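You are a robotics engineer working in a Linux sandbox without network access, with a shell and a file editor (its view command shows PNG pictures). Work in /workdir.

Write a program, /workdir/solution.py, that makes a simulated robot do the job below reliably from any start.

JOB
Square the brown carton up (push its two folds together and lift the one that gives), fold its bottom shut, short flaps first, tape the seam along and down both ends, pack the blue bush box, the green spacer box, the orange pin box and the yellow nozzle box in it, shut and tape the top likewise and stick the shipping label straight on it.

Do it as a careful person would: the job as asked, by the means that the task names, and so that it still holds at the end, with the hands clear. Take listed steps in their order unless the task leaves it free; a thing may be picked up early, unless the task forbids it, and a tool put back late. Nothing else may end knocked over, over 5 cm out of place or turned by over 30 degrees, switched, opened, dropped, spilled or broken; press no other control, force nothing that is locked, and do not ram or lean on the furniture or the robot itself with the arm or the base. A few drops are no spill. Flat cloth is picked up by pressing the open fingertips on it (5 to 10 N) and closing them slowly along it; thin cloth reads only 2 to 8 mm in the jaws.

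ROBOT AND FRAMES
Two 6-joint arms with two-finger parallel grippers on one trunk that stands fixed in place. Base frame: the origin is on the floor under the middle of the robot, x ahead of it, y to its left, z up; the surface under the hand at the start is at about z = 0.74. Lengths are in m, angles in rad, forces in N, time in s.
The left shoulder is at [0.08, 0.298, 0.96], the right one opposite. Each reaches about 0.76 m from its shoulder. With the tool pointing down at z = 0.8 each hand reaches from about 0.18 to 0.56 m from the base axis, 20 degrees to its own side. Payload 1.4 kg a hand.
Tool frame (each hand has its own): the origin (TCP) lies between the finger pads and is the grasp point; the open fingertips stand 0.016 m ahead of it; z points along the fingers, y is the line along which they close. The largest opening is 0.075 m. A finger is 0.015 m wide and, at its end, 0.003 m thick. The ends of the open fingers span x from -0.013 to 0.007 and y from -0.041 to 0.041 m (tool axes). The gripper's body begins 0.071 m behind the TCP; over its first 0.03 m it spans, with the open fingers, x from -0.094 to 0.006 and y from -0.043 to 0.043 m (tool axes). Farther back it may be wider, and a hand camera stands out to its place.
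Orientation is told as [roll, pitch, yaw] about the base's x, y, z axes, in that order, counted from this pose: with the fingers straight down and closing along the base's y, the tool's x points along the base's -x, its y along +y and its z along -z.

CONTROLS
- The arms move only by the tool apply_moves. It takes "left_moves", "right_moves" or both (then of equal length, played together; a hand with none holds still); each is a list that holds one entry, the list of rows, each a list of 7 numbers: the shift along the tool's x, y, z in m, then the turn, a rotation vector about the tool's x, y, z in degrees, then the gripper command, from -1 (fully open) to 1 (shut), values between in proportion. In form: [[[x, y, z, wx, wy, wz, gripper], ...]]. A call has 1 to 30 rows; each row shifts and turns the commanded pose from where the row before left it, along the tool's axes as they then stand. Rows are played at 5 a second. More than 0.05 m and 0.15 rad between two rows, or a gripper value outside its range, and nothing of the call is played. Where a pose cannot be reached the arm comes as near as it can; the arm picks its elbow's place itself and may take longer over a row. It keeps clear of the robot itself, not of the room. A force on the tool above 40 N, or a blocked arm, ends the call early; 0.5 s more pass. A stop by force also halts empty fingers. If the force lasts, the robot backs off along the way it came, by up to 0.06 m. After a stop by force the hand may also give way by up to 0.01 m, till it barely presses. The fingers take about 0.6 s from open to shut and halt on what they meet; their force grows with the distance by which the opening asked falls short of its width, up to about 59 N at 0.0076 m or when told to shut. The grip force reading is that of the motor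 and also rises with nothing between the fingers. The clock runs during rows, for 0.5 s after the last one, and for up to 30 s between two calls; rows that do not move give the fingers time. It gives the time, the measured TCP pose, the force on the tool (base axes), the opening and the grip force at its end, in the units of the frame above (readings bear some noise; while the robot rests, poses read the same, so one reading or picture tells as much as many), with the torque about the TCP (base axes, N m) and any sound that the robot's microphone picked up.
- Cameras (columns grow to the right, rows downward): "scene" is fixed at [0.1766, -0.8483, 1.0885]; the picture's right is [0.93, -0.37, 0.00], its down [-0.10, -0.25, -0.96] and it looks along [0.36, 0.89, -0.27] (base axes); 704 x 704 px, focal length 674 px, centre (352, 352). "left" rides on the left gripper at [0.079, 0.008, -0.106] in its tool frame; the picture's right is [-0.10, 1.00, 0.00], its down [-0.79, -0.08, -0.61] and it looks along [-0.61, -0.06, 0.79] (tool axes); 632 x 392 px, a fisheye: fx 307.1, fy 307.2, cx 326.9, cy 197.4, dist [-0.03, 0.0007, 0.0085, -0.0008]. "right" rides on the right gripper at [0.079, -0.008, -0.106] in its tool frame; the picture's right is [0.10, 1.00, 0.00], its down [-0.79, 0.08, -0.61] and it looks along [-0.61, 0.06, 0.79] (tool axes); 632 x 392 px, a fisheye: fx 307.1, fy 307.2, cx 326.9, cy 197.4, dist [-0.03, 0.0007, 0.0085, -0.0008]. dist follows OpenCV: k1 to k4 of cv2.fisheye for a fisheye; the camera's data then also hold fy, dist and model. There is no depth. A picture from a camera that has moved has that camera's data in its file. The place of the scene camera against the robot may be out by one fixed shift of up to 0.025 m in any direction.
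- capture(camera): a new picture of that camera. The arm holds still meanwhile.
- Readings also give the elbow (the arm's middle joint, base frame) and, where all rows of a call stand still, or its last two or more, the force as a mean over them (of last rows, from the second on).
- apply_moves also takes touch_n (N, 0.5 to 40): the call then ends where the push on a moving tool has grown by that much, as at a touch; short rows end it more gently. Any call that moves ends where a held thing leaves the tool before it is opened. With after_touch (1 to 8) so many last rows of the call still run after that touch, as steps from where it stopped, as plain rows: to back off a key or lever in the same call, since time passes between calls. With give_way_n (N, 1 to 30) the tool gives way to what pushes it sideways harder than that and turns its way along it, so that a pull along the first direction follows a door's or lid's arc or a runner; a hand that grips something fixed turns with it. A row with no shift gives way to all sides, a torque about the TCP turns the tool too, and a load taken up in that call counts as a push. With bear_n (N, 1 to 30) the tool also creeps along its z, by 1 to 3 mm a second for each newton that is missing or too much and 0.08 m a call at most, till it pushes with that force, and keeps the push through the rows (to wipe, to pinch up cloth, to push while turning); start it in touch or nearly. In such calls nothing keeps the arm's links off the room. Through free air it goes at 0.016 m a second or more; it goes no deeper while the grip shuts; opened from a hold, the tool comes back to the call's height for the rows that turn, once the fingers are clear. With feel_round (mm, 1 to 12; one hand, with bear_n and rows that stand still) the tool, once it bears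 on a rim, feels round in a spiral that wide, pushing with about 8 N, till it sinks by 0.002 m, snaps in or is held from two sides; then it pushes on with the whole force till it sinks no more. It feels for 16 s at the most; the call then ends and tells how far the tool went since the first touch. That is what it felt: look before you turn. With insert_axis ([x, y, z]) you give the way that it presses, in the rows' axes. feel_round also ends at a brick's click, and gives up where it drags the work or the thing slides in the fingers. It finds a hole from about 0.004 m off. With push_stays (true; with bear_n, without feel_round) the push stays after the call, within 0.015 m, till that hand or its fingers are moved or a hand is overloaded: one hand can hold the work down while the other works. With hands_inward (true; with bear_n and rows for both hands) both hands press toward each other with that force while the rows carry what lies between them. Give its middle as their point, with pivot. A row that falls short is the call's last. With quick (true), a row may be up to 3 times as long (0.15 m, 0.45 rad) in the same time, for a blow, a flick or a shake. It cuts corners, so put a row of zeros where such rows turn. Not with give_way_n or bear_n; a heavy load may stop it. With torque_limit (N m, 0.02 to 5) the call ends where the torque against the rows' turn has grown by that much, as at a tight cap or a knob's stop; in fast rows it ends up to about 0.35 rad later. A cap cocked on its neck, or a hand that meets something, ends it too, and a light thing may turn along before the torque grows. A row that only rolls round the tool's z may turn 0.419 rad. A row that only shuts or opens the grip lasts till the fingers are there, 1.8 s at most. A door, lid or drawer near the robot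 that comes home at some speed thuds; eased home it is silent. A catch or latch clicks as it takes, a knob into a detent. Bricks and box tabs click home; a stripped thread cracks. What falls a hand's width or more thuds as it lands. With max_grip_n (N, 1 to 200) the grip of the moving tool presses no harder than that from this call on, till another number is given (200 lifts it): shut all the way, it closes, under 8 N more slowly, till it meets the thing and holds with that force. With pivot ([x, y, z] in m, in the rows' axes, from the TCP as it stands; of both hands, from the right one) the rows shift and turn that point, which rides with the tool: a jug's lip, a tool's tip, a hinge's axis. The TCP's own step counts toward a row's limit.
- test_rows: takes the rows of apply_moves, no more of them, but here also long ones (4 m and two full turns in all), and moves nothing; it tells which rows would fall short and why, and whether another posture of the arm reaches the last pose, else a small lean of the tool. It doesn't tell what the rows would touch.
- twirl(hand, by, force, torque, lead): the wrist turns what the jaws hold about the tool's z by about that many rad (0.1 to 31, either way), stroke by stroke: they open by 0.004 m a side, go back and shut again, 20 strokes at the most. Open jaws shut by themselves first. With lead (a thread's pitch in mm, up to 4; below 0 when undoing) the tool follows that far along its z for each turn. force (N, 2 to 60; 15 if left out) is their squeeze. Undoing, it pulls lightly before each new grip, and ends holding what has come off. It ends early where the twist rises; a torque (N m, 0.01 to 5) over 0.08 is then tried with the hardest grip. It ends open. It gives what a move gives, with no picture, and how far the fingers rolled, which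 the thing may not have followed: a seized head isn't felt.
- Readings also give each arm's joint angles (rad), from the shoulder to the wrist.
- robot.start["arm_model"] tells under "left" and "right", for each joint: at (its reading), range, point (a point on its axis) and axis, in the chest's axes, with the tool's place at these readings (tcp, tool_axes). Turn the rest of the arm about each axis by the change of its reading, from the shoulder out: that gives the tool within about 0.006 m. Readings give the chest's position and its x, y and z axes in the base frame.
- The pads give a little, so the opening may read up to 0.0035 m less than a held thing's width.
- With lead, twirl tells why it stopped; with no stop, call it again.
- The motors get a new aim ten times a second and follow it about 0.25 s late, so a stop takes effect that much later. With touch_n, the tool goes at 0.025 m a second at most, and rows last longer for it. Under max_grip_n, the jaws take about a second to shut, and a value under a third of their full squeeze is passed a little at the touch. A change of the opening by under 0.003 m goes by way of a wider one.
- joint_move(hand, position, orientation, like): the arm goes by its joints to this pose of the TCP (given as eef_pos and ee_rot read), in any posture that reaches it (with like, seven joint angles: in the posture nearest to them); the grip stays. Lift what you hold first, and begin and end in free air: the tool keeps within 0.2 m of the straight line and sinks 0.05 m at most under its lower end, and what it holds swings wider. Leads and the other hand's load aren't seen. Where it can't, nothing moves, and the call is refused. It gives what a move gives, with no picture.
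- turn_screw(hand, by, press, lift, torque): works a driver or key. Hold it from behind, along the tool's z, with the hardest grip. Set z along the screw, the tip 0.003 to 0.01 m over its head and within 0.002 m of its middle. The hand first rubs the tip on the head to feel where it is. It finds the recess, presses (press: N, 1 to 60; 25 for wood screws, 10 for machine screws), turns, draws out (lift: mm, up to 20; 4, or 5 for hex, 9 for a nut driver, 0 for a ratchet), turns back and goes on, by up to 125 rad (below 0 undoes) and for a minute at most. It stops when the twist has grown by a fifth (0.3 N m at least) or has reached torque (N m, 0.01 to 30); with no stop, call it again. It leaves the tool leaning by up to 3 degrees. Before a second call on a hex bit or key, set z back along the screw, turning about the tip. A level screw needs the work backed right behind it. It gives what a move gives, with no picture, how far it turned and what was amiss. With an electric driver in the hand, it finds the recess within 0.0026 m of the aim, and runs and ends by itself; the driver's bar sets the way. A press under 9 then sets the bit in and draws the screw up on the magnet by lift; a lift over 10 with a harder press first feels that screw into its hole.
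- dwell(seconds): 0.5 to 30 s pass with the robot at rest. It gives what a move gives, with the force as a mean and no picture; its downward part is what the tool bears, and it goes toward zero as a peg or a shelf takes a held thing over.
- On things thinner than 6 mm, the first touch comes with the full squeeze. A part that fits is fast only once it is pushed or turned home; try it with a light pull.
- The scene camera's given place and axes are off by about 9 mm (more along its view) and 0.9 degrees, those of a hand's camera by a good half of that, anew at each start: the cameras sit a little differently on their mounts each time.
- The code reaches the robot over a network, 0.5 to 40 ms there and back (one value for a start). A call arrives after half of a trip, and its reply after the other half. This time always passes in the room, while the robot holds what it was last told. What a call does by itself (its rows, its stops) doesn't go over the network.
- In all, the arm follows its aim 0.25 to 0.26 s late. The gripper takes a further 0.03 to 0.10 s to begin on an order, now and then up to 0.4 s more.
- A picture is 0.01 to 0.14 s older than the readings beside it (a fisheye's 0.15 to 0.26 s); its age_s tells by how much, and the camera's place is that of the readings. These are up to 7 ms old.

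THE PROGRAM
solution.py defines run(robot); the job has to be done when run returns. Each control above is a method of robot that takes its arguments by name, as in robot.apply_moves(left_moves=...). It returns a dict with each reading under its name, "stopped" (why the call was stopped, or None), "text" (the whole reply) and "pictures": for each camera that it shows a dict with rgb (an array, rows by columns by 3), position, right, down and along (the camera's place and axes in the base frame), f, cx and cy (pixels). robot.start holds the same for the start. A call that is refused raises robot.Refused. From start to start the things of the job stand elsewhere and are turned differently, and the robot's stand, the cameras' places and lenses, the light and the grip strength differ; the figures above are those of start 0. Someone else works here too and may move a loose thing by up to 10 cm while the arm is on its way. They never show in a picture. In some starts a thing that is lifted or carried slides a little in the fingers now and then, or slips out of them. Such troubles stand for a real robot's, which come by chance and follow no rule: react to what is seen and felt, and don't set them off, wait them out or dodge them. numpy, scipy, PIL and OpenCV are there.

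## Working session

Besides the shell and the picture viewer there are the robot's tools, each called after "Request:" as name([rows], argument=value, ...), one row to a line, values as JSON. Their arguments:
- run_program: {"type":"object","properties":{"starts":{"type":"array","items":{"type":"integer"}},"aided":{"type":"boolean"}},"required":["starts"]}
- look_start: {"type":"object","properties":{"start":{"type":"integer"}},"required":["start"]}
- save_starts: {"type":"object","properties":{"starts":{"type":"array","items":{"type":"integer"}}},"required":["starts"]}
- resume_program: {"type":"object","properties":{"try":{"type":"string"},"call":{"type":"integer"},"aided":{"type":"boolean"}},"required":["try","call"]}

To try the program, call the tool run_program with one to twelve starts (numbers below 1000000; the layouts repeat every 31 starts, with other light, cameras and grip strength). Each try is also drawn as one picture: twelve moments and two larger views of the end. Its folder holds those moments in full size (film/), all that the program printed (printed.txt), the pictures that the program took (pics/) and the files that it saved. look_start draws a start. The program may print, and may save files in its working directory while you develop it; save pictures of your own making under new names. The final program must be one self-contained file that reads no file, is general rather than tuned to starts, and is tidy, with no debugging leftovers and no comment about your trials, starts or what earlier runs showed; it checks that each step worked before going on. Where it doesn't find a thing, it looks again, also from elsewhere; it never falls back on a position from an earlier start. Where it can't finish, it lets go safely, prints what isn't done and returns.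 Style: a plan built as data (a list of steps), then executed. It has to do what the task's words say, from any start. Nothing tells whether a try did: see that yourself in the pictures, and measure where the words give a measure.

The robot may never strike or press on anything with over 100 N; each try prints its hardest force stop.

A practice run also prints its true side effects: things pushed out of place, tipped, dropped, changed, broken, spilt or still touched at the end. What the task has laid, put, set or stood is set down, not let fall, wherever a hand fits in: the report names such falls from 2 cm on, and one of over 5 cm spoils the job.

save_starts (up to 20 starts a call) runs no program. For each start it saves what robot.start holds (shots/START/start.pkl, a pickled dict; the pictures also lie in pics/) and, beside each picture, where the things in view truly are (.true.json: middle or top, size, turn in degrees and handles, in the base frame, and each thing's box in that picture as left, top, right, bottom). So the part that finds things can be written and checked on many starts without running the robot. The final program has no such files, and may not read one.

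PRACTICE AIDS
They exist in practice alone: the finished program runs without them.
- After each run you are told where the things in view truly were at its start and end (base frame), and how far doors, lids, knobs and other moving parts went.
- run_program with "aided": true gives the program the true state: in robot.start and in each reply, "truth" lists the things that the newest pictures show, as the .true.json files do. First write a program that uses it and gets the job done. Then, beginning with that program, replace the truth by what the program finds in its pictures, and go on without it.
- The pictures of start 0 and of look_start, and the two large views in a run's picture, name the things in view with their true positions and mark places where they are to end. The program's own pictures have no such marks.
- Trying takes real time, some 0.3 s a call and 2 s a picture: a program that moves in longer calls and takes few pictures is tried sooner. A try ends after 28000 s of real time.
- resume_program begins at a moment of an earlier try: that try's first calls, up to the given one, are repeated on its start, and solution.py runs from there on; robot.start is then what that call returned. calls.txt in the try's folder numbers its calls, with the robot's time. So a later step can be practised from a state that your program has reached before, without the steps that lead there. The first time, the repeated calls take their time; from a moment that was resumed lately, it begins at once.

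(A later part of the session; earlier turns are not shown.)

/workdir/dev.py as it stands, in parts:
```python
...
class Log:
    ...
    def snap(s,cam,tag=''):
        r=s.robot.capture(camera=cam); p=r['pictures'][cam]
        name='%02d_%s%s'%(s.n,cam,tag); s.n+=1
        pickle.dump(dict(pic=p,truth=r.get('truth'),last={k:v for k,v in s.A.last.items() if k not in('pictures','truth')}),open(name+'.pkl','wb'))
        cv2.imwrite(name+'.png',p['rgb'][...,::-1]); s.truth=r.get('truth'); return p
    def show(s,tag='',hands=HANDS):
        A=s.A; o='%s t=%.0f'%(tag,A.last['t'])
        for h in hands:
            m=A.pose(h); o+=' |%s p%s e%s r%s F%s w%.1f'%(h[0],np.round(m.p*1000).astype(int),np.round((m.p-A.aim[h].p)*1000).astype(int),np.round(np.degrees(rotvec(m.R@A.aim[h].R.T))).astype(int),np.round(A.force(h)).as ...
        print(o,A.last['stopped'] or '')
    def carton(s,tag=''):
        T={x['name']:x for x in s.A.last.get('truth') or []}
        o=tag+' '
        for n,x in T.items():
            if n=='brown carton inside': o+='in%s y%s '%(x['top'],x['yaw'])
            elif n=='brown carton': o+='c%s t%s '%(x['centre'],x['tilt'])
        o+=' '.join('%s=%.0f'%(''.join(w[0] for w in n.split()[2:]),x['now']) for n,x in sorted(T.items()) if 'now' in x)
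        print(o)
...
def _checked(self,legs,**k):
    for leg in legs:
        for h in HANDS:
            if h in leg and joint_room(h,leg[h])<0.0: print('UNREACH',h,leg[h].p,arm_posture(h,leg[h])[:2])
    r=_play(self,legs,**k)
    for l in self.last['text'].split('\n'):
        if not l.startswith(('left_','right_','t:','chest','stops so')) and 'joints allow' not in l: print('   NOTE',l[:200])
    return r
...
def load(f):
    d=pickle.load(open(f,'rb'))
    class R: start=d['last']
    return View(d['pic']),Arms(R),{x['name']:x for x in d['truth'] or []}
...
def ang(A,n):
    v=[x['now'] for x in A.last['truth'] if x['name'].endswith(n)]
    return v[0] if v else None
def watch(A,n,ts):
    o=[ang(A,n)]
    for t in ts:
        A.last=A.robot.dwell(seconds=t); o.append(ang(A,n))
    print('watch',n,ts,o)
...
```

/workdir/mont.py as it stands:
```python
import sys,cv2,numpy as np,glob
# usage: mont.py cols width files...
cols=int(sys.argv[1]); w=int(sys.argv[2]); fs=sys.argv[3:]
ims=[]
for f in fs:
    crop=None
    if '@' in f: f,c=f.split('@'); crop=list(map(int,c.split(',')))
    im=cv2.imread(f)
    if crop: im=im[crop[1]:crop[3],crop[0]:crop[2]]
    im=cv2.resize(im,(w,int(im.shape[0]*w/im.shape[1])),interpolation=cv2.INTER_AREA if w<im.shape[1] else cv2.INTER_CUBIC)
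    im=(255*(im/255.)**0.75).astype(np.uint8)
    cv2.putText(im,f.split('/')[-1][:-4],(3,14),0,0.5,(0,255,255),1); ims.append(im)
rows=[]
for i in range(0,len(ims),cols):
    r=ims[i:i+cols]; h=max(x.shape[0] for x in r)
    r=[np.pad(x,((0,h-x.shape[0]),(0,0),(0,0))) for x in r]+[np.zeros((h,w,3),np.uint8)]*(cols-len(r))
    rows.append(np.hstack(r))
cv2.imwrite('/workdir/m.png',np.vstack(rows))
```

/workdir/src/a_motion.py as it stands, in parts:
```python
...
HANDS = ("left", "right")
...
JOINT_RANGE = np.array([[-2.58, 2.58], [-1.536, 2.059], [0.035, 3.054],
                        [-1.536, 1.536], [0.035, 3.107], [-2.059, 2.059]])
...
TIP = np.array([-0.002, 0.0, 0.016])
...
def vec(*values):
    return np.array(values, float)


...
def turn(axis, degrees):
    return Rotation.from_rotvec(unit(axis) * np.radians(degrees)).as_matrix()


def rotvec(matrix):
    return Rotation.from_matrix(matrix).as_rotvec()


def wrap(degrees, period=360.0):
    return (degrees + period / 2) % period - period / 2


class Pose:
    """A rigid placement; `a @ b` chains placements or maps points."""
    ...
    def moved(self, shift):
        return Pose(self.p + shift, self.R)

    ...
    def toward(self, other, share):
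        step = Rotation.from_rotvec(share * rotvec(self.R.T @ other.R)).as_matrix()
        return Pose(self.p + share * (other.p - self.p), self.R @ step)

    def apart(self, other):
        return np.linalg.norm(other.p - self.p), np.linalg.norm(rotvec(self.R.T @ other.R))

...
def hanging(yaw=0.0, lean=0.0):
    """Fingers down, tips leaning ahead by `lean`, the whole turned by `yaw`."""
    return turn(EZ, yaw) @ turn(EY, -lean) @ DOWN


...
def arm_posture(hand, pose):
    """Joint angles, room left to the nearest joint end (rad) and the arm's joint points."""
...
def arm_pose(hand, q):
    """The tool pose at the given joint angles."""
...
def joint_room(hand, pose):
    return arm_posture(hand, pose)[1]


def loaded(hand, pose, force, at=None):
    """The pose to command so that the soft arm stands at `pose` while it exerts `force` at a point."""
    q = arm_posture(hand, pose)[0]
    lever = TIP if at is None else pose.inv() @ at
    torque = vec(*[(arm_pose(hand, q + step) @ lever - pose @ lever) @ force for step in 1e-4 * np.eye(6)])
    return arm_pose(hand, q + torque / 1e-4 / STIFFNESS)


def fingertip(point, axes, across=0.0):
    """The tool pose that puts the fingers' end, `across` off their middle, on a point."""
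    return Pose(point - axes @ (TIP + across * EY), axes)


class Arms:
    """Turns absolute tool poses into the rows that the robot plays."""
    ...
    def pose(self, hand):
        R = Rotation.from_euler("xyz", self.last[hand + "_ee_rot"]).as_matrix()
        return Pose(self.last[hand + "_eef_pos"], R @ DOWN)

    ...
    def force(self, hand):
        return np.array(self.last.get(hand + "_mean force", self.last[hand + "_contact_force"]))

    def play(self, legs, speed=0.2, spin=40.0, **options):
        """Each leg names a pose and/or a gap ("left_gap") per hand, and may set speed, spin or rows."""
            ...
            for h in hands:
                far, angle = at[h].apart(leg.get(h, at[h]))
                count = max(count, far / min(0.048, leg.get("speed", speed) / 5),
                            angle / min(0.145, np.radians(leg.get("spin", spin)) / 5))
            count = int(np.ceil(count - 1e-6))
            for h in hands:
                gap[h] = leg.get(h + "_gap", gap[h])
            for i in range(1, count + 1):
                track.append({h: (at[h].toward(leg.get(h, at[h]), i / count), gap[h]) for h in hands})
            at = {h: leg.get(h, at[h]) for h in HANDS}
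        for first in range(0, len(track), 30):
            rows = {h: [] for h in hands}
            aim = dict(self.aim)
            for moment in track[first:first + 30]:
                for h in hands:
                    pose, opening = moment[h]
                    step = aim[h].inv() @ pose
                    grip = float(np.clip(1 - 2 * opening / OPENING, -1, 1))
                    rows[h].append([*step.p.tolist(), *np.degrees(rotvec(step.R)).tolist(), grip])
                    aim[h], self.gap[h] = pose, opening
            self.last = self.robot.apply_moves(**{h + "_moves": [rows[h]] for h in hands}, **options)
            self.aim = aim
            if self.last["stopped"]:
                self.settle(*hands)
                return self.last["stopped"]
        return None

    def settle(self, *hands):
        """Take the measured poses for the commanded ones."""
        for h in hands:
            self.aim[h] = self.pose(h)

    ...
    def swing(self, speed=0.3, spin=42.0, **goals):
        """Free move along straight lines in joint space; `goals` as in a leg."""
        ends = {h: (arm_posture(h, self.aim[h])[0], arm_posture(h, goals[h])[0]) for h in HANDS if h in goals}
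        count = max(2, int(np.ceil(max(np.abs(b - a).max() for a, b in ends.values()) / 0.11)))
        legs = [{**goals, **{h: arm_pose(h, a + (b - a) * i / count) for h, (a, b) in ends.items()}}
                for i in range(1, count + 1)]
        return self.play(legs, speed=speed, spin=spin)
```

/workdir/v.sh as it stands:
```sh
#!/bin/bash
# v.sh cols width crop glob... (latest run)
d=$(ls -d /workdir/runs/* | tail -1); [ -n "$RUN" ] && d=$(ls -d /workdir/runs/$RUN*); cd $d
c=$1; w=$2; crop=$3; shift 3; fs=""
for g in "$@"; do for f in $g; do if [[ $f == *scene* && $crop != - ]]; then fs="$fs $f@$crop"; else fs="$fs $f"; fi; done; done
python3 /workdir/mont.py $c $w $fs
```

Request:
resume_program(try="024_start0", call=59, aided=true)

```text
start 0: the program ran to its end; ended at 105 s after 12 calls; force stops 0; side effects: none; picture: runs/025_start0/film.png
truly, at the start (base frame, m): brown carton middle [0.45, -0.045, 0.742], turned -90.0 degrees; blue bush box middle [0.367, 0.144, 0.759], turned -154.0 degrees; brown carton inside top [0.405, -0.045, 0.828], turned -90.0 degrees; green spacer box middle [0.307, 0.296, 0.757], turned -155.0 degrees; orange pin box middle [0.516, 0.154, 0.755], turned 67.0 degrees; yellow nozzle box middle [0.435, 0.281, 0.758], turned -174.0 degrees; shipping label middle [0.62, 0.205, 0.815], turned -90.0 degrees; brown carton front bottom flap middle [0.356, -0.045, 0.742], turned to 0.0 degrees (shut 90.0, open 0.0); brown carton left bottom flap middle [0.36, -0.01, 0.749], turned to 0.0 degrees (shut 90.0, open 0.0); brown carton back bottom flap middle [0.356, -0.215, 0.752], turned to 0.0 degrees (shut 90.0, open 0.0); brown carton left wall middle [0.45, -0.01, 0.749], turned to 2.0 degrees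 (shut 90.0, open 0.0); brown carton right bottom flap middle [0.36, -0.25, 0.745], turned to -0.0 degrees (shut 90.0, open 0.0); brown carton back wall middle [0.45, -0.215, 0.752], turned to 178.0 degrees (shut 90.0, open 0.0); notes bin middle [0.52, 0.415, 0.802], turned -90.0 degrees; brown carton right wall middle [0.45, -0.25, 0.745], turned to 2.0 degrees (shut 90.0, open 0.0); brown carton left top flap middle [0.54, -0.01, 0.749], turned to 0.0 degrees (shut 90.0, open 0.0)
truly, at the end (base frame, m): brown carton middle [0.333, -0.059, 0.876], turned -107.0 degrees; blue bush box middle [0.367, 0.144, 0.759], turned -154.0 degrees; brown carton inside top [0.416, -0.085, 0.921], turned -107.0 degrees; green spacer box middle [0.307, 0.296, 0.757], turned -155.0 degrees; orange pin box middle [0.521, 0.14, 0.755], turned 76.0 degrees; yellow nozzle box middle [0.435, 0.281, 0.758], turned -174.0 degrees; shipping label middle [0.62, 0.205, 0.815], turned -90.0 degrees; brown carton left bottom flap middle [0.44, -0.007, 0.94], turned to 67.4 degrees (shut 90.0, open 0.0); brown carton left wall middle [0.452, 0.031, 0.876], turned to 89.2 degrees (shut 90.0, open 0.0); brown carton right bottom flap middle [0.392, -0.164, 0.939], turned to 69.2 degrees (shut 90.0, open 0.0); brown carton back bottom flap middle [0.498, -0.113, 0.97], turned to 0.0 degrees (shut 90.0, open 0.0); brown carton front bottom flap middle [0.333, -0.059, 0.97], turned to 0.2 degrees (shut 90.0, open 0.0); brown carton right wall middle [0.379, -0.202, 0.876], turned to 89.2 degrees (shut 90.0, open 0.0); brown carton back wall middle [0.498, -0.113, 0.876], turned to 90.8 degrees (shut 90.0, open 0.0); brown carton left top flap middle [0.452, 0.03, 0.787], turned to 1.0 degrees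 (shut 90.0, open 0.0); brown carton back top flap middle [0.498, -0.113, 0.783], turned to 0.2 degrees (shut 90.0, open 0.0)
truly, parts that move: brown carton front bottom flap turns from 90 (shut) to 0 (open) degrees: 0 at the start, 0 to 0.2 on the way, 0.2 at the end; brown carton left bottom flap turns from 90 (shut) to 0 (open) degrees: 0 at the start, 0 to 130.9 on the way, 67.4 at the end; brown carton back bottom flap turns from 90 (shut) to 0 (open) degrees: 0 at the start, 0 to 0 on the way, 0 at the end; brown carton left wall turns from 90 (shut) to 0 (open) degrees: 2 at the start, 2 to 92.8 on the way, 89.2 at the end; brown carton right bottom flap turns from 90 (shut) to 0 (open) degrees: -0 at the start, -0 to 133.5 on the way, 69.2 at the end; brown carton back wall turns from 90 (shut) to 0 (open) degrees: 178 at the start, 87.2 to 178 on the way, 90.8 at the end; brown carton right wall turns from 90 (shut) to 0 (open) degrees: 2 at the start, 2 to 92.8 on the way, 89.2 at the end; brown carton left top flap turns from 90 (shut) to 0 (open) degrees: 0 at the start, 0 to 1.1 on the way, 1 at the end
UNREACH left [0.476 0.025 0.998] (array([0.41 , 1.056, 0.24 , 1.584, 1.082, 0.225]), np.float64(-0.15819581302934638))
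   NOTE left hand out of reach, approached as far as the arm can: row 2 (row 2: the arm can't take that pose from this posture; short by 0.007 m and 0.017 rad)
 t=95 |l p[ 472   23 1001] e[ -4 -13  78] r[-6 -2  1] F[-4  1 -1] w0.0 |r p[ 326 -228 1046] e[  39 -142   55] r[ 33  27 -22] F[-1  1 -2] w0.0 
 c[0.333, -0.059, 0.876] t90 bbf=0 btf=0 bw=91 fbf=0 ftf=1 lbf=67 ltf=1 lw=89 rbf=69 rw=89
at 10 F[-0.5  0.7  0.8] c[0.333, -0.059, 0.876] t90 bbf=0 btf=0 bw=91 fbf=0 lbf=67 ltf=1 lw=89 rbf=69 rtf=0 rw=89
at 20 F[-2.   1.  -1.4] c[0.333, -0.059, 0.876] t90 bbf=0 btf=0 bw=91 fbf=0 lbf=67 ltf=1 lw=89 rbf=69 rtf=0 rw=89
at 30 F[-2.   1.1 -1.7] c[0.333, -0.059, 0.876] t90 bbf=0 btf=0 bw=91 fbf=0 lbf=67 ltf=1 lw=89 rbf=69 rtf=0 rw=89
at 45 F[-1.9  1.3 -1.3] c[0.333, -0.059, 0.876] t90 bbf=0 btf=0 bw=91 fbf=0 lbf=67 ltf=1 lw=89 rbf=69 rtf=0 rw=89
at 60 F[-0.9 -0.7  1.1] c[0.333, -0.059, 0.876] t90 bbf=0 btf=0 bw=91 fbf=0 lbf=67 ltf=1 lw=89 rbf=69 rtf=0 rw=89
at 75 F[-2.6  0.3 -1.1] c[0.333, -0.059, 0.876] t90 bbf=0 btf=0 bw=91 fbf=0 lbf=67 ltf=1 lw=89 rbf=69 rtf=0 rw=89
at 90 F[-1.6  0.2 -1.2] c[0.333, -0.059, 0.876] t90 bbf=0 btf=0 bw=91 fbf=0 lbf=67 ltf=1 lw=89 rbf=69 rtf=0 rw=89
at 105 F[ 1.3 -1.4  0.7] c[0.333, -0.059, 0.876] t90 bbf=0 bw=91 fbf=0 ftf=1 lbf=67 ltf=1 lw=89 rbf=69 rtf=0 rw=89
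  rest c[0.333, -0.059, 0.876] t90 bbf=0 btf=0 bw=91 fbf=0 lbf=67 ltf=1 lw=89 rbf=69 rtf=0 rw=89
```

```bash
cd /workdir; ./v.sh 2 500 0,50,600,620 '0*.png'
```

```text
(no output)
```

View /workdir/m.png

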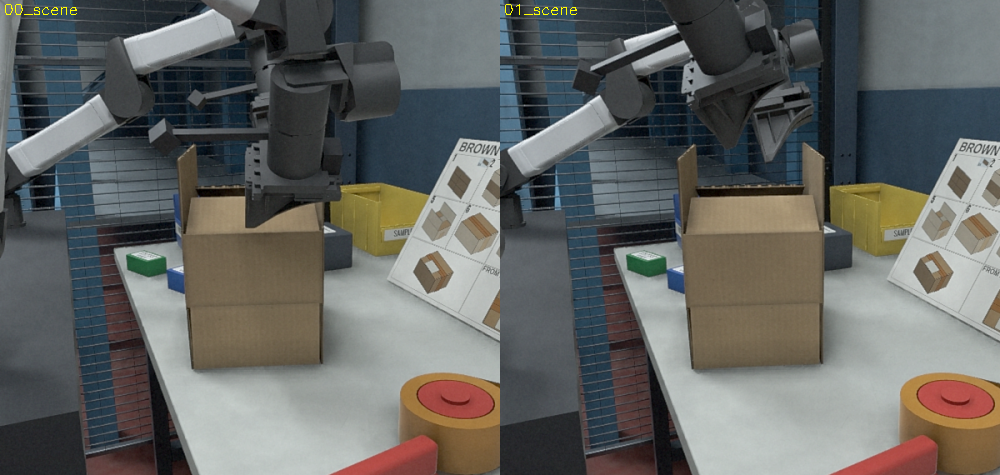

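```bash
cd /workdir; python3 - <<'E'
s=open('src/a_motion.py').read()
s=s.replace('''def loaded(''','''def within_reach(hand, pose):
    """The pose itself or, turned as little as need be about the fingertips, one that the arm can take."""
    q, room, _ = arm_posture(hand, pose)
    if room > 0.02:
        return pose
    low, high = JOINT_RANGE[:, 0] + vec(0.03, 0.03, 0.44, 0.03, 0.03, 0.03), JOINT_RANGE[:, 1] - 0.03

    def misses(angles):
        other = arm_pose(hand, angles)
        return np.r_[other @ TIP - pose @ TIP, 0.03 * rotvec(pose.R.T @ other.R)]

    return arm_pose(hand, least_squares(misses, np.clip(q, low + 0.01, high - 0.01), bounds=(low, high),
                                        max_nfev=15).x)


def loaded(''')
s=s.replace('''    q = arm_posture(hand, pose)[0]
    lever =''','''    pose = within_reach(hand, pose)
    q = arm_posture(hand, pose)[0]
    lever =''')
s=s.replace("track.append({h: (at[h].toward(leg.get(h, at[h]), i / count), gap[h]) for h in hands})","track.append({h: (within_reach(h, at[h].toward(leg.get(h, at[h]), i / count)), gap[h])\n                              for h in hands})")
s=s.replace('''            if self.last["stopped"]:
                self.settle(*hands)
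                return self.last["stopped"]
''','''            if self.last["stopped"] or "out of reach" in self.last["text"]:
                self.settle(*hands)
                return self.last["stopped"] or "out of reach"
''')
s=s.replace("arm_posture(h, goals[h])[0]) for h in HANDS if h in goals}","arm_posture(h, within_reach(h, goals[h]))[0])\n                for h in HANDS if h in goals}")
open('src/a_motion.py','w').write(s)
s=open('dev.py').read()
s=s.replace("if h in leg and joint_room(h,leg[h])<0.0: print('UNREACH',h,leg[h].p,arm_posture(h,leg[h])[:2])","""if h in leg and joint_room(h,leg[h])<0.0:
                a=leg[h].apart(within_reach(h,leg[h]))
                if a[1]>.1 or a[0]>.006: print('UNREACH',h,leg[h].p,np.round(a,3))""")
open('dev.py','w').write(s)
E
grep -h -A14 "out of reach" runs/025_start0/printed.txt | head -1; python3 -c "
import pickle
print(pickle.load(open('/workdir/runs/025_start0/hist.pk','rb'))[0]['last']['text'])"
```

```text
   NOTE left hand out of reach, approached as far as the arm can: row 2 (row 2: the arm can't take that pose from this posture; short by 0.007 m and 0.017 rad)
t: 94.9
left_eef_pos: [0.4716, 0.0232, 1.0013]
left_ee_rot: [-0.546, -0.186, -0.192]
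left_contact_force: [-3.9, 0.9, -0.8]
left_wrist_torque: [0.0, 0.0, 0.02]
left_gripper_width: 0.0
left_grip_force: 45.0
left_joint angles: [0.414, 0.934, 0.0, 0.459, 1.438, 1.08, 0.248]
left_elbow: [0.2728, 0.207, 1.117]
left hand out of reach, approached as far as the arm can: row 2 (row 2: the arm can't take that pose from this posture; short by 0.007 m and 0.017 rad)
right_eef_pos: [0.3259, -0.2281, 1.0456]
right_ee_rot: [0.599, -0.312, -0.523]
right_contact_force: [-0.7, 1.4, -2.3]
right_wrist_torque: [-0.01, -0.05, -0.02]
right_gripper_width: 0.0
right_grip_force: 45.7
right_joint angles: [-0.042, -0.342, 0.0, 1.977, 0.951, 1.18, 0.499]
right_elbow: [-0.0079, -0.297, 1.209]
left joints allow a turn about the tool's z of: [2.269, -1.745]
right joints allow a turn about the tool's z of: [1.571, -2.793]
chest position: [0.0001, -0.0001, 0.96]
chest axes: [[1.0, 0.0, 0.0], [0.0, 1.0, 0.0], [0.0, 0.0, 1.0]]
```

Request:
resume_program(try="024_start0", call=59, aided=true)

```text
start 0: the program ran to its end; ended at 106 s after 12 calls; force stops 0; side effects: none; picture: runs/026_start0/film.png
truly, at the start (base frame, m): brown carton middle [0.45, -0.045, 0.742], turned -90.0 degrees; blue bush box middle [0.367, 0.144, 0.759], turned -154.0 degrees; brown carton inside top [0.405, -0.045, 0.828], turned -90.0 degrees; green spacer box middle [0.307, 0.296, 0.757], turned -155.0 degrees; orange pin box middle [0.516, 0.154, 0.755], turned 67.0 degrees; yellow nozzle box middle [0.435, 0.281, 0.758], turned -174.0 degrees; shipping label middle [0.62, 0.205, 0.815], turned -90.0 degrees; brown carton front bottom flap middle [0.356, -0.045, 0.742], turned to 0.0 degrees (shut 90.0, open 0.0); brown carton left bottom flap middle [0.36, -0.01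, 0.749], turned to 0.0 degrees (shut 90.0, open 0.0); brown carton back bottom flap middle [0.356, -0.215, 0.752], turned to 0.0 degrees (shut 90.0, open 0.0); brown carton left wall middle [0.45, -0.01, 0.749], turned to 2.0 degrees (shut 90.0, open 0.0); brown carton right bottom flap middle [0.36, -0.25, 0.745], turned to -0.0 degrees (shut 90.0, open 0.0); brown carton back wall middle [0.45, -0.215, 0.752], turned to 178.0 degrees (shut 90.0, open 0.0); notes bin middle [0.52, 0.415, 0.802], turned -90.0 degrees; brown carton right wall middle [0.45, -0.25, 0.745], turned to 2.0 degrees (shut 90.0, open 0.0); brown carton left top flap middle [0.54, -0.01, 0.749], turned to 0.0 degrees (shut 90.0, open 0.0)
truly, at the end (base frame, m): brown carton middle [0.422, -0.093, 0.876], turned -95.0 degrees; blue bush box middle [0.367, 0.144, 0.759], turned -154.0 degrees; green spacer box middle [0.307, 0.296, 0.757], turned -155.0 degrees; orange pin box middle [0.521, 0.14, 0.755], turned 76.0 degrees; yellow nozzle box middle [0.435, 0.281, 0.758], turned -174.0 degrees; shipping label middle [0.62, 0.205, 0.815], turned -90.0 degrees; brown carton left wall middle [0.52, 0.018, 0.876], turned to 88.5 degrees (shut 90.0, open 0.0); brown carton left bottom flap middle [0.515, -0.021, 0.94], turned to 67.4 degrees (shut 90.0, open 0.0); brown carton front bottom flap middle [0.423, -0.093, 0.97], turned to 1.4 degrees (shut 90.0, open 0.0); brown carton back wall middle [0.595, -0.113, 0.876], turned to 91.5 degrees (shut 90.0, open 0.0); brown carton front top flap middle [0.421, -0.093, 0.783], turned to -1.2 degrees (shut 90.0, open 0.0); brown carton back bottom flap middle [0.595, -0.113, 0.97], turned to 0.0 degrees (shut 90.0, open 0.0); brown carton right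 bottom flap middle [0.502, -0.184, 0.939], turned to 68.9 degrees (shut 90.0, open 0.0); brown carton back top flap middle [0.594, -0.113, 0.783], turned to 1.5 degrees (shut 90.0, open 0.0); brown carton right wall middle [0.498, -0.224, 0.876], turned to 88.5 degrees (shut 90.0, open 0.0); label feeder middle [0.646, 0.205, 0.777], turned -90.0 degrees
truly, parts that move: brown carton front bottom flap turns from 90 (shut) to 0 (open) degrees: 0 at the start, 0 to 2.5 on the way, 1.4 at the end; brown carton left bottom flap turns from 90 (shut) to 0 (open) degrees: 0 at the start, 0 to 67.4 on the way, 67.4 at the end; brown carton back bottom flap turns from 90 (shut) to 0 (open) degrees: 0 at the start, 0 to 0 on the way, 0 at the end; brown carton left wall turns from 90 (shut) to 0 (open) degrees: 2 at the start, 2 to 89.2 on the way, 88.5 at the end; brown carton right bottom flap turns from 90 (shut) to 0 (open) degrees: -0 at the start, -0 to 69.2 on the way, 68.9 at the end; brown carton back wall turns from 90 (shut) to 0 (open) degrees: 178 at the start, 90.8 to 178 on the way, 91.5 at the end; brown carton right wall turns from 90 (shut) to 0 (open) degrees: 2 at the start, 2 to 89.2 on the way, 88.5 at the end; brown carton left top flap turns from 90 (shut) to 0 (open) degrees: 0 at the start, 0 to 0 on the way, 0 at the end
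 t=97 |l p[476  35 924] e[ 1 -1  1] r[0 0 0] F[ 7 -3  2] w0.0 |r p[283 -86 991] e[-3  0  1] r[0 0 0] F[-1  1  0] w0.0 
 c[0.333, -0.059, 0.876] t90 bbf=0 btf=0 bw=91 fbf=0 ftf=1 lbf=67 lw=89 rbf=69 rtf=0 rw=89
at 10 F[-1.6 -0.6 -0.7] c[0.335, -0.059, 0.876] t90 bbf=0 btf=0 bw=92 fbf=0 ftf=1 lbf=67 lw=88 rbf=69 rtf=0 rw=88
at 20 F[-2.7 -1.6 -2.2] c[0.342, -0.067, 0.876] t90 bbf=0 btf=0 bw=92 fbf=0 ftf=1 lbf=67 lw=88 rbf=69 rtf=0 rw=88
at 30 F[-1.8 -1.2 -1.9] c[0.349, -0.076, 0.876] t90 bbf=0 btf=0 bw=92 fbf=0 ftf=1 lbf=67 lw=88 rbf=69 rtf=0 rw=88
at 45 F[-2.  -0.1 -1.5] c[0.364, -0.081, 0.876] t90 in[0.45, -0.096, 0.921] y-100.0 bbf=0 btf=0 bw=92 fbf=1 ftf=1 lbf=67 lw=88 rbf=69 rw=88
at 60 F[0.  1.1 0.4] c[0.381, -0.085, 0.876] t90 in[0.467, -0.099, 0.921] y-99.0 bbf=0 btf=1 bw=92 fbf=1 ftf=1 lbf=67 lw=88 rbf=69 rw=88
at 75 F[-3.6 -1.3  3.2] c[0.395, -0.087, 0.876] t90 in[0.481, -0.1, 0.921] y-98.0 bbf=0 btf=1 bw=92 fbf=2 ftf=-0 lbf=67 lw=88 rbf=69 rw=88
at 90 F[-2.7 -1.4  1.9] c[0.413, -0.093, 0.876] t90 in[0.499, -0.101, 0.921] y-96.0 bbf=0 bw=92 fbf=2 ftf=-1 lbf=67 lw=88 rbf=69 rtf=0 rw=88
at 105 F[-1.  -0.7  6.7] c[0.423, -0.093, 0.876] t90 bbf=0 btf=2 bw=92 fbf=2 ftf=-2 lbf=67 lw=88 rbf=69 rtf=0 rw=88
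  rest c[0.422, -0.093, 0.876] t90 bbf=0 btf=2 bw=92 fbf=1 ftf=-1 lbf=67 lw=88 rbf=69 rw=88
```

```bash
cd /workdir; cat >> dev.py <<'E'
def true_carton(A,z=.923):
    T={x['name'][13:]:x for x in A.last['truth'] if x['name'].startswith('brown')}
    l,r=vec(*T['left wall']['centre']),vec(*T['right wall']['centre']); d=l-r
    return Pose(vec(*((l+r)/2)[:2],z),turn(EZ,wrap(np.degrees(np.arctan2(d[1],d[0])),180)))
E
cat > solution.py <<'E'
import sys; sys.path.insert(0,'/workdir')
from dev import *
C=Pose([.415,-.087,.923],turn(EZ,73)); D=Pose([.41,-.14,.923],turn(EZ,-8))
g=Pose([-.07,-.087,.07],hanging(0,35))
def fl(D,h,b):
    s=SIDE[h]; c,n=np.cos(np.radians(b)),np.sin(np.radians(b)); r=np.interp(b,[0,90],[.065,.045])
    return D@fingertip(vec(0,s*(.085-r*n+.007*c),.0035+r*c+.004*n),turn(EX,-s*np.interp(b,[0,90],[45,35]))@hanging(0,25))
def run(robot):
    A=Arms(robot); L=Log(robot,A)
    A.play([dict(left=A.aim['left'].moved([-.03,.08,.05]),right=A.aim['right'].moved([0,-.03,.06]))])
    A.swing(right=(C@g).moved([0,0,.06]),right_gap=.05); A.go('right',C@g,speed=.1); A.go('right',gap=0); L.carton()
    A.go('right',*[C.toward(D,t)@g for t in np.linspace(0,1,10)],speed=.1,spin=30); L.carton(); L.show()
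    A.go('right',gap=.04); A.go('right',A.aim['right'].moved([0,0,.06])); L.carton(); L.snap('scene')
    E=true_carton(A); print(E.p,E.yaw)
    two=lambda b:{h:fl(E,h,b) for h in HANDS}
    A.swing(**{h:p.moved([0,SIDE[h]*.01,.05]) for h,p in two(-20).items()},right_gap=0); A.play([two(-20)])
    for b in (0,10,20,30,45,60,75,90,105):
        A.play([two(b)],speed=.05); L.carton('%d F%s%s'%(b,A.force('left').round(),A.force('right').round()))
    L.snap('scene')
    A.play([two(60),two(20)]); L.carton('  rest')
    L.snap('scene')
E
```

```text
(no output)
```

Request:
resume_program(try="024_start0", call=59, aided=true)

```text
start 0: the program ran to its end; ended at 122 s after 22 calls; force stops 1, the hardest at 48 N; side effects: pk carton is still touched; pk carton back is still touched; picture: runs/027_start0/film.png
truly, at the start (base frame, m): brown carton middle [0.45, -0.045, 0.742], turned -90.0 degrees; blue bush box middle [0.367, 0.144, 0.759], turned -154.0 degrees; brown carton inside top [0.405, -0.045, 0.828], turned -90.0 degrees; green spacer box middle [0.307, 0.296, 0.757], turned -155.0 degrees; orange pin box middle [0.516, 0.154, 0.755], turned 67.0 degrees; yellow nozzle box middle [0.435, 0.281, 0.758], turned -174.0 degrees; shipping label middle [0.62, 0.205, 0.815], turned -90.0 degrees; brown carton front bottom flap middle [0.356, -0.045, 0.742], turned to 0.0 degrees (shut 90.0, open 0.0); brown carton left bottom flap middle [0.36, -0.01, 0.749], turned to 0.0 degrees (shut 90.0, open 0.0); brown carton back bottom flap middle [0.356, -0.215, 0.752], turned to 0.0 degrees (shut 90.0, open 0.0); brown carton left wall middle [0.45, -0.01, 0.749], turned to 2.0 degrees (shut 90.0, open 0.0); brown carton right bottom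 flap middle [0.36, -0.25, 0.745], turned to -0.0 degrees (shut 90.0, open 0.0); brown carton back wall middle [0.45, -0.215, 0.752], turned to 178.0 degrees (shut 90.0, open 0.0); notes bin middle [0.52, 0.415, 0.802], turned -90.0 degrees; brown carton right wall middle [0.45, -0.25, 0.745], turned to 2.0 degrees (shut 90.0, open 0.0); brown carton left top flap middle [0.54, -0.01, 0.749], turned to 0.0 degrees (shut 90.0, open 0.0)
truly, at the end (base frame, m): brown carton middle [0.416, -0.047, 0.915], turned 174.0 degrees; blue bush box middle [0.367, 0.144, 0.759], turned -154.0 degrees; green spacer box middle [0.307, 0.296, 0.757], turned -155.0 degrees; orange pin box middle [0.521, 0.14, 0.755], turned 76.0 degrees; yellow nozzle box middle [0.435, 0.281, 0.758], turned -174.0 degrees; shipping label middle [0.62, 0.205, 0.815], turned -90.0 degrees; brown carton front bottom flap middle [0.403, -0.034, 1.007], turned to 1.0 degrees (shut 90.0, open 0.0); brown carton back bottom flap middle [0.376, -0.203, 1.028], turned to 1.1 degrees (shut 90.0, open 0.0); brown carton back wall middle [0.388, -0.217, 0.936], turned to 92.1 degrees (shut 90.0, open 0.0); brown carton front top flap middle [0.429, -0.061, 0.823], turned to 0.8 degrees (shut 90.0, open 0.0); brown carton back top flap middle [0.401, -0.231, 0.844], turned to 0.1 degrees (shut 90.0, open 0.0); brown carton left wall middle [0.522, -0.145, 0.944], turned to 87.9 degrees (shut 90.0, open 0.0); brown carton right wall middle [0.282, -0.119, 0.907], turned to 87.9 degrees (shut 90.0, open 0.0); brown carton left top flap middle [0.533, -0.158, 0.855], turned to 1.0 degrees (shut 90.0, open 0.0); brown carton right top flap middle [0.295, -0.132, 0.818], turned to 0.0 degrees (shut 90.0, open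 0.0); red tape gun middle [0.474, -0.456, 0.769], turned 10.0 degrees
truly, parts that move: brown carton front bottom flap turns from 90 (shut) to 0 (open) degrees: 0 at the start, 0 to 5.9 on the way, 1 at the end; brown carton left bottom flap turns from 90 (shut) to 0 (open) degrees: 0 at the start, 0 to 67.4 on the way, 67.3 at the end; brown carton back bottom flap turns from 90 (shut) to 0 (open) degrees: 0 at the start, -1.7 to 6.3 on the way, 1.1 at the end; brown carton left wall turns from 90 (shut) to 0 (open) degrees: 2 at the start, 2 to 90.7 on the way, 87.9 at the end; brown carton right bottom flap turns from 90 (shut) to 0 (open) degrees: -0 at the start, -0 to 69.2 on the way, 69.1 at the end; brown carton back wall turns from 90 (shut) to 0 (open) degrees: 178 at the start, 89.3 to 178 on the way, 92.1 at the end; brown carton right wall turns from 90 (shut) to 0 (open) degrees: 2 at the start, 2 to 90.7 on the way, 87.9 at the end; brown carton left top flap turns from 90 (shut) to 0 (open) degrees: 0 at the start, 0 to 1 on the way, 1 at the end
 c[0.331, -0.057, 0.876] t90 bbf=1 btf=0 bw=91 fbf=0 ftf=1 lbf=67 lw=89 rbf=69 rtf=0 rw=89
 c[0.425, -0.05, 0.877] t90 bbf=-2 btf=0 bw=92 fbf=0 ftf=1 lbf=67 lw=88 rbf=69 rtf=0 rw=88
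 t=106 |l p[ 398  108 1052] e[ 2 -1  0] r[0 0 0] F[ 1 -1 -1] w0.0 |r p[ 328 -215  993] e[-1  1  0] r[0 0 1] F[-2 -3 -2] w2.7 
 c[0.425, -0.05, 0.876] t90 bbf=-2 btf=0 bw=92 fbf=0 ftf=1 lbf=67 lw=88 rbf=69 rtf=0 rw=88
[ 0.409 -0.135  0.923] -8.030226023860976
0 F[-3.  1. -1.][ 0. -0. -0.] c[0.425, -0.05, 0.876] t90 bbf=-0 btf=0 bw=92 fbf=0 ftf=1 ltf=1 lw=88 rbf=69 rtf=0 rw=88
10 F[ 5. -0.  0.][ 0. -1.  0.] c[0.425, -0.046, 0.876] t90 bbf=2 btf=0 bw=92 fbf=2 ftf=1 ltf=1 lw=88 rbf=69 rtf=0 rw=88
20 F[-2.  8. -1.][-0. -8.  2.] c[0.425, -0.046, 0.876] t90 bbf=6 btf=0 bw=90 fbf=6 ftf=1 ltf=1 lw=90 rbf=69 rtf=0 rw=90
30 F[-1. 13.  4.][ -5. -12.   3.] c[0.425, -0.045, 0.876] t90 bbf=6 btf=-0 bw=90 fbf=6 ftf=1 ltf=1 lw=90 rbf=69 rtf=0 rw=90
45 F[ 2. 17.  9.][ -7. -19.   9.] c[0.426, -0.043, 0.876] t90 bbf=6 btf=-1 bw=90 fbf=6 ftf=3 ltf=1 lw=90 rbf=69 rtf=0 rw=90
60 F[-1. 21. 10.][ -6. -21.  13.] c[0.426, -0.041, 0.876] t90 bbf=6 btf=-3 bw=90 fbf=6 ftf=4 ltf=1 lw=90 rbf=69 rtf=0 rw=90
75 F[-2. 24. 14.][ -6. -23.  13.] c[0.426, -0.04, 0.876] t90 bbf=6 btf=-3 bw=90 fbf=3 ftf=4 ltf=1 lw=90 rbf=69 rtf=0 rw=90
90 F[-2. 26. 23.][ -8. -24.  15.] c[0.426, -0.044, 0.876] t90 bbf=3 btf=-0 bw=90 fbf=2 ftf=2 ltf=1 lw=90 rbf=69 rtf=0 rw=90
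   NOTE stopped in row 2 (left hand): the force on the tool passed its limit at 48 N (the readings are from after the stop); the commanded pose is now the measured one
105 F[0. 2. 1.][-2. -2.  1.] c[0.427, -0.045, 0.876] t90 bbf=3 btf=0 bw=89 fbf=3 ftf=1 ltf=1 lw=91 rbf=69 rtf=0 rw=91
  rest c[0.416, -0.047, 0.914] t83 bbf=1 btf=0 bw=92 fbf=1 ftf=1 ltf=1 lw=88 rbf=69 rtf=0 rw=88
```

```bash
cd /workdir; head -n 6 $(ls -d runs/* | tail -1)/printed.txt; ./v.sh 3 450 0,50,600,620 '0*.png'
```

```text
 c[0.331, -0.057, 0.876] t90 bbf=1 btf=0 bw=91 fbf=0 ftf=1 lbf=67 lw=89 rbf=69 rtf=0 rw=89
 c[0.425, -0.05, 0.877] t90 bbf=-2 btf=0 bw=92 fbf=0 ftf=1 lbf=67 lw=88 rbf=69 rtf=0 rw=88
 t=106 |l p[ 398  108 1052] e[ 2 -1  0] r[0 0 0] F[ 1 -1 -1] w0.0 |r p[ 328 -215  993] e[-1  1  0] r[0 0 1] F[-2 -3 -2] w2.7 
 c[0.425, -0.05, 0.876] t90 bbf=-2 btf=0 bw=92 fbf=0 ftf=1 lbf=67 lw=88 rbf=69 rtf=0 rw=88
[ 0.409 -0.135  0.923] -8.030226023860976
0 F[-3.  1. -1.][ 0. -0. -0.] c[0.425, -0.05, 0.876] t90 bbf=-0 btf=0 bw=92 fbf=0 ftf=1 ltf=1 lw=88 rbf=69 rtf=0 rw=88
```

View /workdir/m.png

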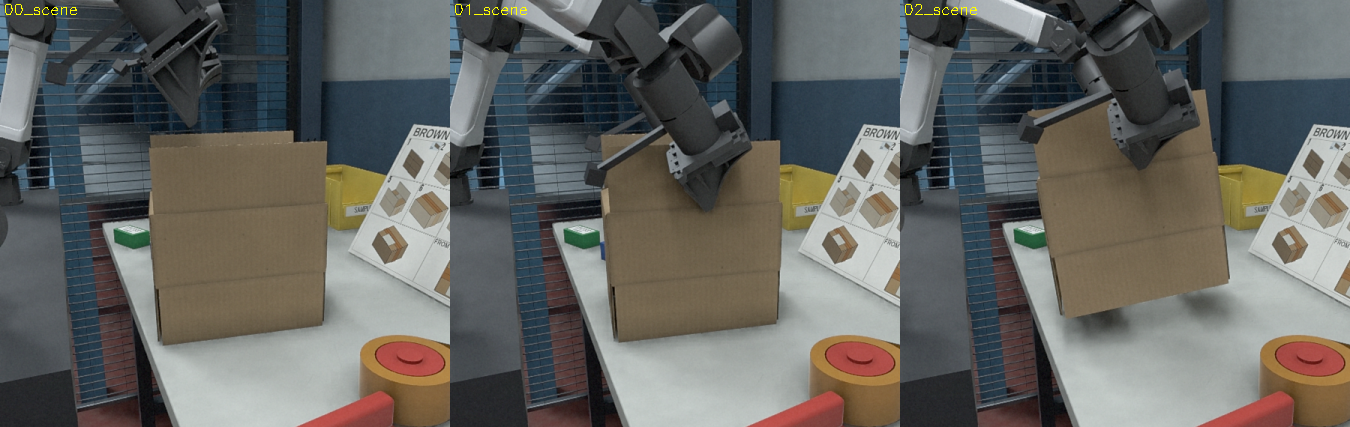

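```bash
cd /workdir; cat > solution.py <<'E'
import sys; sys.path.insert(0,'/workdir')
from dev import *
C=Pose([.415,-.087,.923],turn(EZ,-17))
P=lambda u,z:C@fingertip(vec(-.025,-.12+u,z),hanging(0,3))
def run(robot):
    A=Arms(robot); L=Log(robot,A); a=lambda:ang(A,'right bottom flap')
    A.play([dict(left=A.aim['left'].moved([-.03,.08,.05]),right=P(.02,.05),right_gap=.06)])
    A.go('right',P(.02,-.045),speed=.08); print(a())
    watch(A,'right bottom flap',[15])
    A.go('right',P(.02,.04)); print('rest',a())
    for g in (.035,.025,.018,.012,.006):
        A.go('right',P(.02,-.045),speed=.1,gap=.06)
        A.play([dict(right=P(w/2-.0035,-.045),right_gap=w) for w in np.linspace(.055,g,5)],max_grip_n=15); o=a(); L.show(str(o)+' %.1f'%A.last['right_grip_force'],['right'])
        A.go('right',P(.02,-.04),P(.02,.04),gap=.06); print('rest',a())
    L.snap('scene'); watch(A,'right bottom flap',[5,20]); L.carton()
E
```

```text
(no output)
```

Request:
resume_program(try="024_start0", call=63, aided=true)

```text
start 0: the program ran to its end; ended at 167 s after 22 calls; force stops 2, the hardest at 55 N; side effects: none; picture: runs/028_start0/film.png
truly, at the start (base frame, m): brown carton middle [0.45, -0.045, 0.742], turned -90.0 degrees; blue bush box middle [0.367, 0.144, 0.759], turned -154.0 degrees; brown carton inside top [0.405, -0.045, 0.828], turned -90.0 degrees; green spacer box middle [0.307, 0.296, 0.757], turned -155.0 degrees; orange pin box middle [0.516, 0.154, 0.755], turned 67.0 degrees; yellow nozzle box middle [0.435, 0.281, 0.758], turned -174.0 degrees; shipping label middle [0.62, 0.205, 0.815], turned -90.0 degrees; brown carton front bottom flap middle [0.356, -0.045, 0.742], turned to 0.0 degrees (shut 90.0, open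 0.0); brown carton left bottom flap middle [0.36, -0.01, 0.749], turned to 0.0 degrees (shut 90.0, open 0.0); brown carton back bottom flap middle [0.356, -0.215, 0.752], turned to 0.0 degrees (shut 90.0, open 0.0); brown carton left wall middle [0.45, -0.01, 0.749], turned to 2.0 degrees (shut 90.0, open 0.0); brown carton right bottom flap middle [0.36, -0.25, 0.745], turned to -0.0 degrees (shut 90.0, open 0.0); brown carton back wall middle [0.45, -0.215, 0.752], turned to 178.0 degrees (shut 90.0, open 0.0); notes bin middle [0.52, 0.415, 0.802], turned -90.0 degrees; brown carton right wall middle [0.45, -0.25, 0.745], turned to 2.0 degrees (shut 90.0, open 0.0); brown carton left top flap middle [0.54, -0.01, 0.749], turned to 0.0 degrees (shut 90.0, open 0.0)
truly, at the end (base frame, m): brown carton middle [0.337, -0.058, 0.876], turned -103.0 degrees; blue bush box middle [0.367, 0.144, 0.759], turned -154.0 degrees; brown carton inside top [0.421, -0.077, 0.921], turned -103.0 degrees; green spacer box middle [0.307, 0.296, 0.757], turned -155.0 degrees; orange pin box middle [0.521, 0.14, 0.755], turned 76.0 degrees; yellow nozzle box middle [0.435, 0.281, 0.758], turned -174.0 degrees; shipping label middle [0.62, 0.205, 0.815], turned -90.0 degrees; brown carton right bottom flap middle [0.404, -0.158, 0.93], turned to 81.6 degrees (shut 90.0, open 0.0); brown carton right wall middle [0.393, -0.199, 0.876], turned to 87.8 degrees (shut 90.0, open 0.0); brown carton front bottom flap middle [0.337, -0.058, 0.97], turned to 0.5 degrees (shut 90.0, open 0.0); brown carton back bottom flap middle [0.505, -0.103, 0.97], turned to -0.2 degrees (shut 90.0, open 0.0); brown carton left bottom flap middle [0.437, -0.002, 0.934], turned to 75.3 degrees (shut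 90.0, open 0.0); brown carton back wall middle [0.505, -0.103, 0.876], turned to 92.2 degrees (shut 90.0, open 0.0); brown carton right top flap middle [0.393, -0.199, 0.787], turned to -0.1 degrees (shut 90.0, open 0.0); brown carton left wall middle [0.448, 0.038, 0.876], turned to 87.8 degrees (shut 90.0, open 0.0); brown carton front top flap middle [0.338, -0.058, 0.783], turned to 1.8 degrees (shut 90.0, open 0.0)
truly, parts that move: brown carton front bottom flap turns from 90 (shut) to 0 (open) degrees: 0 at the start, 0 to 1.5 on the way, 0.5 at the end; brown carton left bottom flap turns from 90 (shut) to 0 (open) degrees: 0 at the start, 0 to 142.7 on the way, 75.3 at the end; brown carton back bottom flap turns from 90 (shut) to 0 (open) degrees: 0 at the start, -0.2 to 0 on the way, -0.2 at the end; brown carton left wall turns from 90 (shut) to 0 (open) degrees: 2 at the start, 2 to 92.1 on the way, 87.8 at the end; brown carton right bottom flap turns from 90 (shut) to 0 (open) degrees: -0 at the start, -0 to 147.9 on the way, 81.6 at the end; brown carton back wall turns from 90 (shut) to 0 (open) degrees: 178 at the start, 87.9 to 178 on the way, 92.2 at the end; brown carton right wall turns from 90 (shut) to 0 (open) degrees: 2 at the start, 2 to 92.1 on the way, 87.8 at the end; brown carton left top flap turns from 90 (shut) to 0 (open) degrees: 0 at the start, 0 to 0 on the way, 0 at the end
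127.8
watch right bottom flap [15] [127.8, 128.0]
rest 78.1
   NOTE stopped in row 5 (right hand): the force on the tool passed its limit at 51 N (the readings are from after the stop); the commanded pose is now the measured one
   NOTE stopped in row 3 (right hand): the force on the tool passed its limit at 55 N (the readings are from after the stop); the commanded pose is now the measured one
98.1 0.0 t=122 |r p[ 330 -187  934] e[0 0 0] r[0 0 0] F[-2 -1  1] w62.3 stopped in row 3 (right hand): the force on the tool passed its limit at 55 N (the readings are from after the stop); the commanded pose is now the measured one
rest 92.6
142.7 2.5 t=126 |r p[ 359 -178  895] e[3 7 1] r[ 2  0 -1] F[2 0 6] w36.8 
rest 79.6
143.7 3.1 t=131 |r p[ 357 -180  895] e[2 9 1] r[ 2  0 -1] F[0 0 7] w35.9 
rest 96.4
139.2 2.0 t=135 |r p[ 358 -181  895] e[ 4 10  1] r[ 3  0 -1] F[3 1 7] w41.2 
rest 81.3
142.4 2.1 t=140 |r p[ 355 -183  894] e[ 2 11  0] r[ 3  0 -1] F[1 0 8] w38.2 
rest 81.9
watch right bottom flap [5, 20] [81.9, 81.6, 81.6]
 c[0.337, -0.058, 0.876] t90 bbf=-0 btf=1 bw=92 fbf=0 ftf=2 lbf=75 lw=88 rbf=82 rtf=-0 rw=88
```

```bash
cd /workdir; cat > solution.py <<'E'
import sys; sys.path.insert(0,'/workdir')
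from dev import *
C=Pose([.415,-.087,.923],turn(EZ,-17))
P=lambda u,z:C@fingertip(vec(-.015,-.12+u,z),hanging(0,-5))
def run(robot):
    A=Arms(robot); L=Log(robot,A); a=lambda:ang(A,'right bottom flap')
    A.play([dict(left=A.aim['left'].moved([-.03,.08,.05]),right=P(.02,.05),right_gap=.05)])
    for g in (.022,.014,.006):
        A.go('right',P(.015,-.035),speed=.08,gap=.05); L.show(str(a()),['right'])
        A.play([dict(right=P(w/2-.0035,-.035),right_gap=w,rows=3) for w in np.linspace(.04,g,3)]); o=a(); L.show(str(o)+' %.1f'%A.last['right_grip_force'],['right'])
        A.go('right',P(.015,-.03),P(.015,.05),gap=.05); print('rest',a())
    L.carton()
E
```

```text
(no output)
```

Request:
resume_program(try="024_start0", call=63, aided=true)

```text
start 0: the program ran to its end; ended at 117 s after 10 calls; force stops 1, the hardest at 40 N; side effects: none; picture: runs/029_start0/film.png
truly, at the start (base frame, m): brown carton middle [0.45, -0.045, 0.742], turned -90.0 degrees; blue bush box middle [0.367, 0.144, 0.759], turned -154.0 degrees; brown carton inside top [0.405, -0.045, 0.828], turned -90.0 degrees; green spacer box middle [0.307, 0.296, 0.757], turned -155.0 degrees; orange pin box middle [0.516, 0.154, 0.755], turned 67.0 degrees; yellow nozzle box middle [0.435, 0.281, 0.758], turned -174.0 degrees; shipping label middle [0.62, 0.205, 0.815], turned -90.0 degrees; brown carton front bottom flap middle [0.356, -0.045, 0.742], turned to 0.0 degrees (shut 90.0, open 0.0); brown carton left bottom flap middle [0.36, -0.01, 0.749], turned to 0.0 degrees (shut 90.0, open 0.0); brown carton back bottom flap middle [0.356, -0.215, 0.752], turned to 0.0 degrees (shut 90.0, open 0.0); brown carton left wall middle [0.45, -0.01, 0.749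], turned to 2.0 degrees (shut 90.0, open 0.0); brown carton right bottom flap middle [0.36, -0.25, 0.745], turned to -0.0 degrees (shut 90.0, open 0.0); brown carton back wall middle [0.45, -0.215, 0.752], turned to 178.0 degrees (shut 90.0, open 0.0); notes bin middle [0.52, 0.415, 0.802], turned -90.0 degrees; brown carton right wall middle [0.45, -0.25, 0.745], turned to 2.0 degrees (shut 90.0, open 0.0); brown carton left top flap middle [0.54, -0.01, 0.749], turned to 0.0 degrees (shut 90.0, open 0.0)
truly, at the end (base frame, m): brown carton middle [0.31, -0.143, 0.876], turned -107.0 degrees; blue bush box middle [0.367, 0.144, 0.759], turned -154.0 degrees; brown carton inside top [0.393, -0.168, 0.921], turned -107.0 degrees; green spacer box middle [0.307, 0.296, 0.757], turned -155.0 degrees; orange pin box middle [0.521, 0.14, 0.755], turned 76.0 degrees; yellow nozzle box middle [0.435, 0.281, 0.758], turned -174.0 degrees; shipping label middle [0.62, 0.205, 0.815], turned -90.0 degrees; brown carton front bottom flap middle [0.31, -0.143, 0.97], turned to 0.3 degrees (shut 90.0, open 0.0); brown carton right bottom flap middle [0.371, -0.247, 0.92], turned to 94.9 degrees (shut 90.0, open 0.0); brown carton back bottom flap middle [0.476, -0.2, 0.97], turned to -1.4 degrees (shut 90.0, open 0.0); brown carton left bottom flap middle [0.414, -0.094, 0.934], turned to 75.3 degrees (shut 90.0, open 0.0); brown carton back wall middle [0.475, -0.199, 0.876], turned to 92.3 degrees (shut 90.0, open 0.0); brown carton right wall middle [0.358, -0.288, 0.876], turned to 87.7 degrees (shut 90.0, open 0.0); brown carton left wall middle [0.428, -0.055, 0.876], turned to 87.7 degrees (shut 90.0, open 0.0); brown carton front top flap middle [0.313, -0.144, 0.783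], turned to 3.6 degrees (shut 90.0, open 0.0); brown carton right top flap middle [0.357, -0.289, 0.787], turned to -1.2 degrees (shut 90.0, open 0.0)
truly, parts that move: brown carton front bottom flap turns from 90 (shut) to 0 (open) degrees: 0 at the start, 0 to 0.8 on the way, 0.3 at the end; brown carton left bottom flap turns from 90 (shut) to 0 (open) degrees: 0 at the start, 0 to 142.7 on the way, 75.3 at the end; brown carton back bottom flap turns from 90 (shut) to 0 (open) degrees: 0 at the start, -2.9 to 0 on the way, -1.4 at the end; brown carton left wall turns from 90 (shut) to 0 (open) degrees: 2 at the start, 2 to 90.3 on the way, 87.7 at the end; brown carton right bottom flap turns from 90 (shut) to 0 (open) degrees: -0 at the start, -0 to 147.9 on the way, 94.9 at the end; brown carton back wall turns from 90 (shut) to 0 (open) degrees: 178 at the start, 89.7 to 178 on the way, 92.3 at the end; brown carton right wall turns from 90 (shut) to 0 (open) degrees: 2 at the start, 2 to 90.3 on the way, 87.7 at the end; brown carton left top flap turns from 90 (shut) to 0 (open) degrees: 0 at the start, 0 to 0 on the way, 0 at the end
105.3 t=103 |r p[ 340 -196  926] e[-30 -13  22] r[-3  6  0] F[ 1 -5 32] w49.9 
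112.5 6.4 t=105 |r p[ 334 -212  926] e[-33 -22  22] r[-6  7  1] F[ 2 -5 32] w22.7 
rest 78.1
   NOTE stopped in row 6 (right hand): the force on the tool passed its limit at 40 N (the readings are from after the stop); the commanded pose is now the measured one
115.0 t=108 |r p[ 402 -184  936] e[0 0 0] r[0 0 0] F[-2  1  5] w49.7 stopped in row 6 (right hand): the force on the tool passed its limit at 40 N (the readings are from after the stop); the commanded pose is now the measured one
130.0 0.0 t=111 |r p[ 370 -192  904] e[ 4  2 -1] r[0 0 0] F[3 2 2] w14.4 
rest 94.7
124.9 t=114 |r p[ 369 -184  905] e[-1 -2  1] r[0 0 0] F[1 0 2] w50.4 
117.7 0.1 t=116 |r p[ 367 -197  904] e[2 0 0] r[0 0 0] F[2 0 1] w6.6 
rest 94.9
 c[0.31, -0.143, 0.876] t90 in[0.393, -0.168, 0.921] y-107.0 bbf=-1 bw=92 fbf=0 ftf=4 lbf=75 lw=88 rbf=95 rtf=-1 rw=88
```

```bash
cd /workdir; ls runs/029_start0/film; python3 mont.py 3 600 $(ls runs/029_start0/film/*.png | sed -n '3p;4p;8p')
```

```text
00_92s.png
01_92s.png
02_99s.png
03_99s.png
04_105s.png
05_105s.png
06_111s.png
07_111s.png
08_117s.png
09_117s.png
10_117s.png
11_117s.png
```

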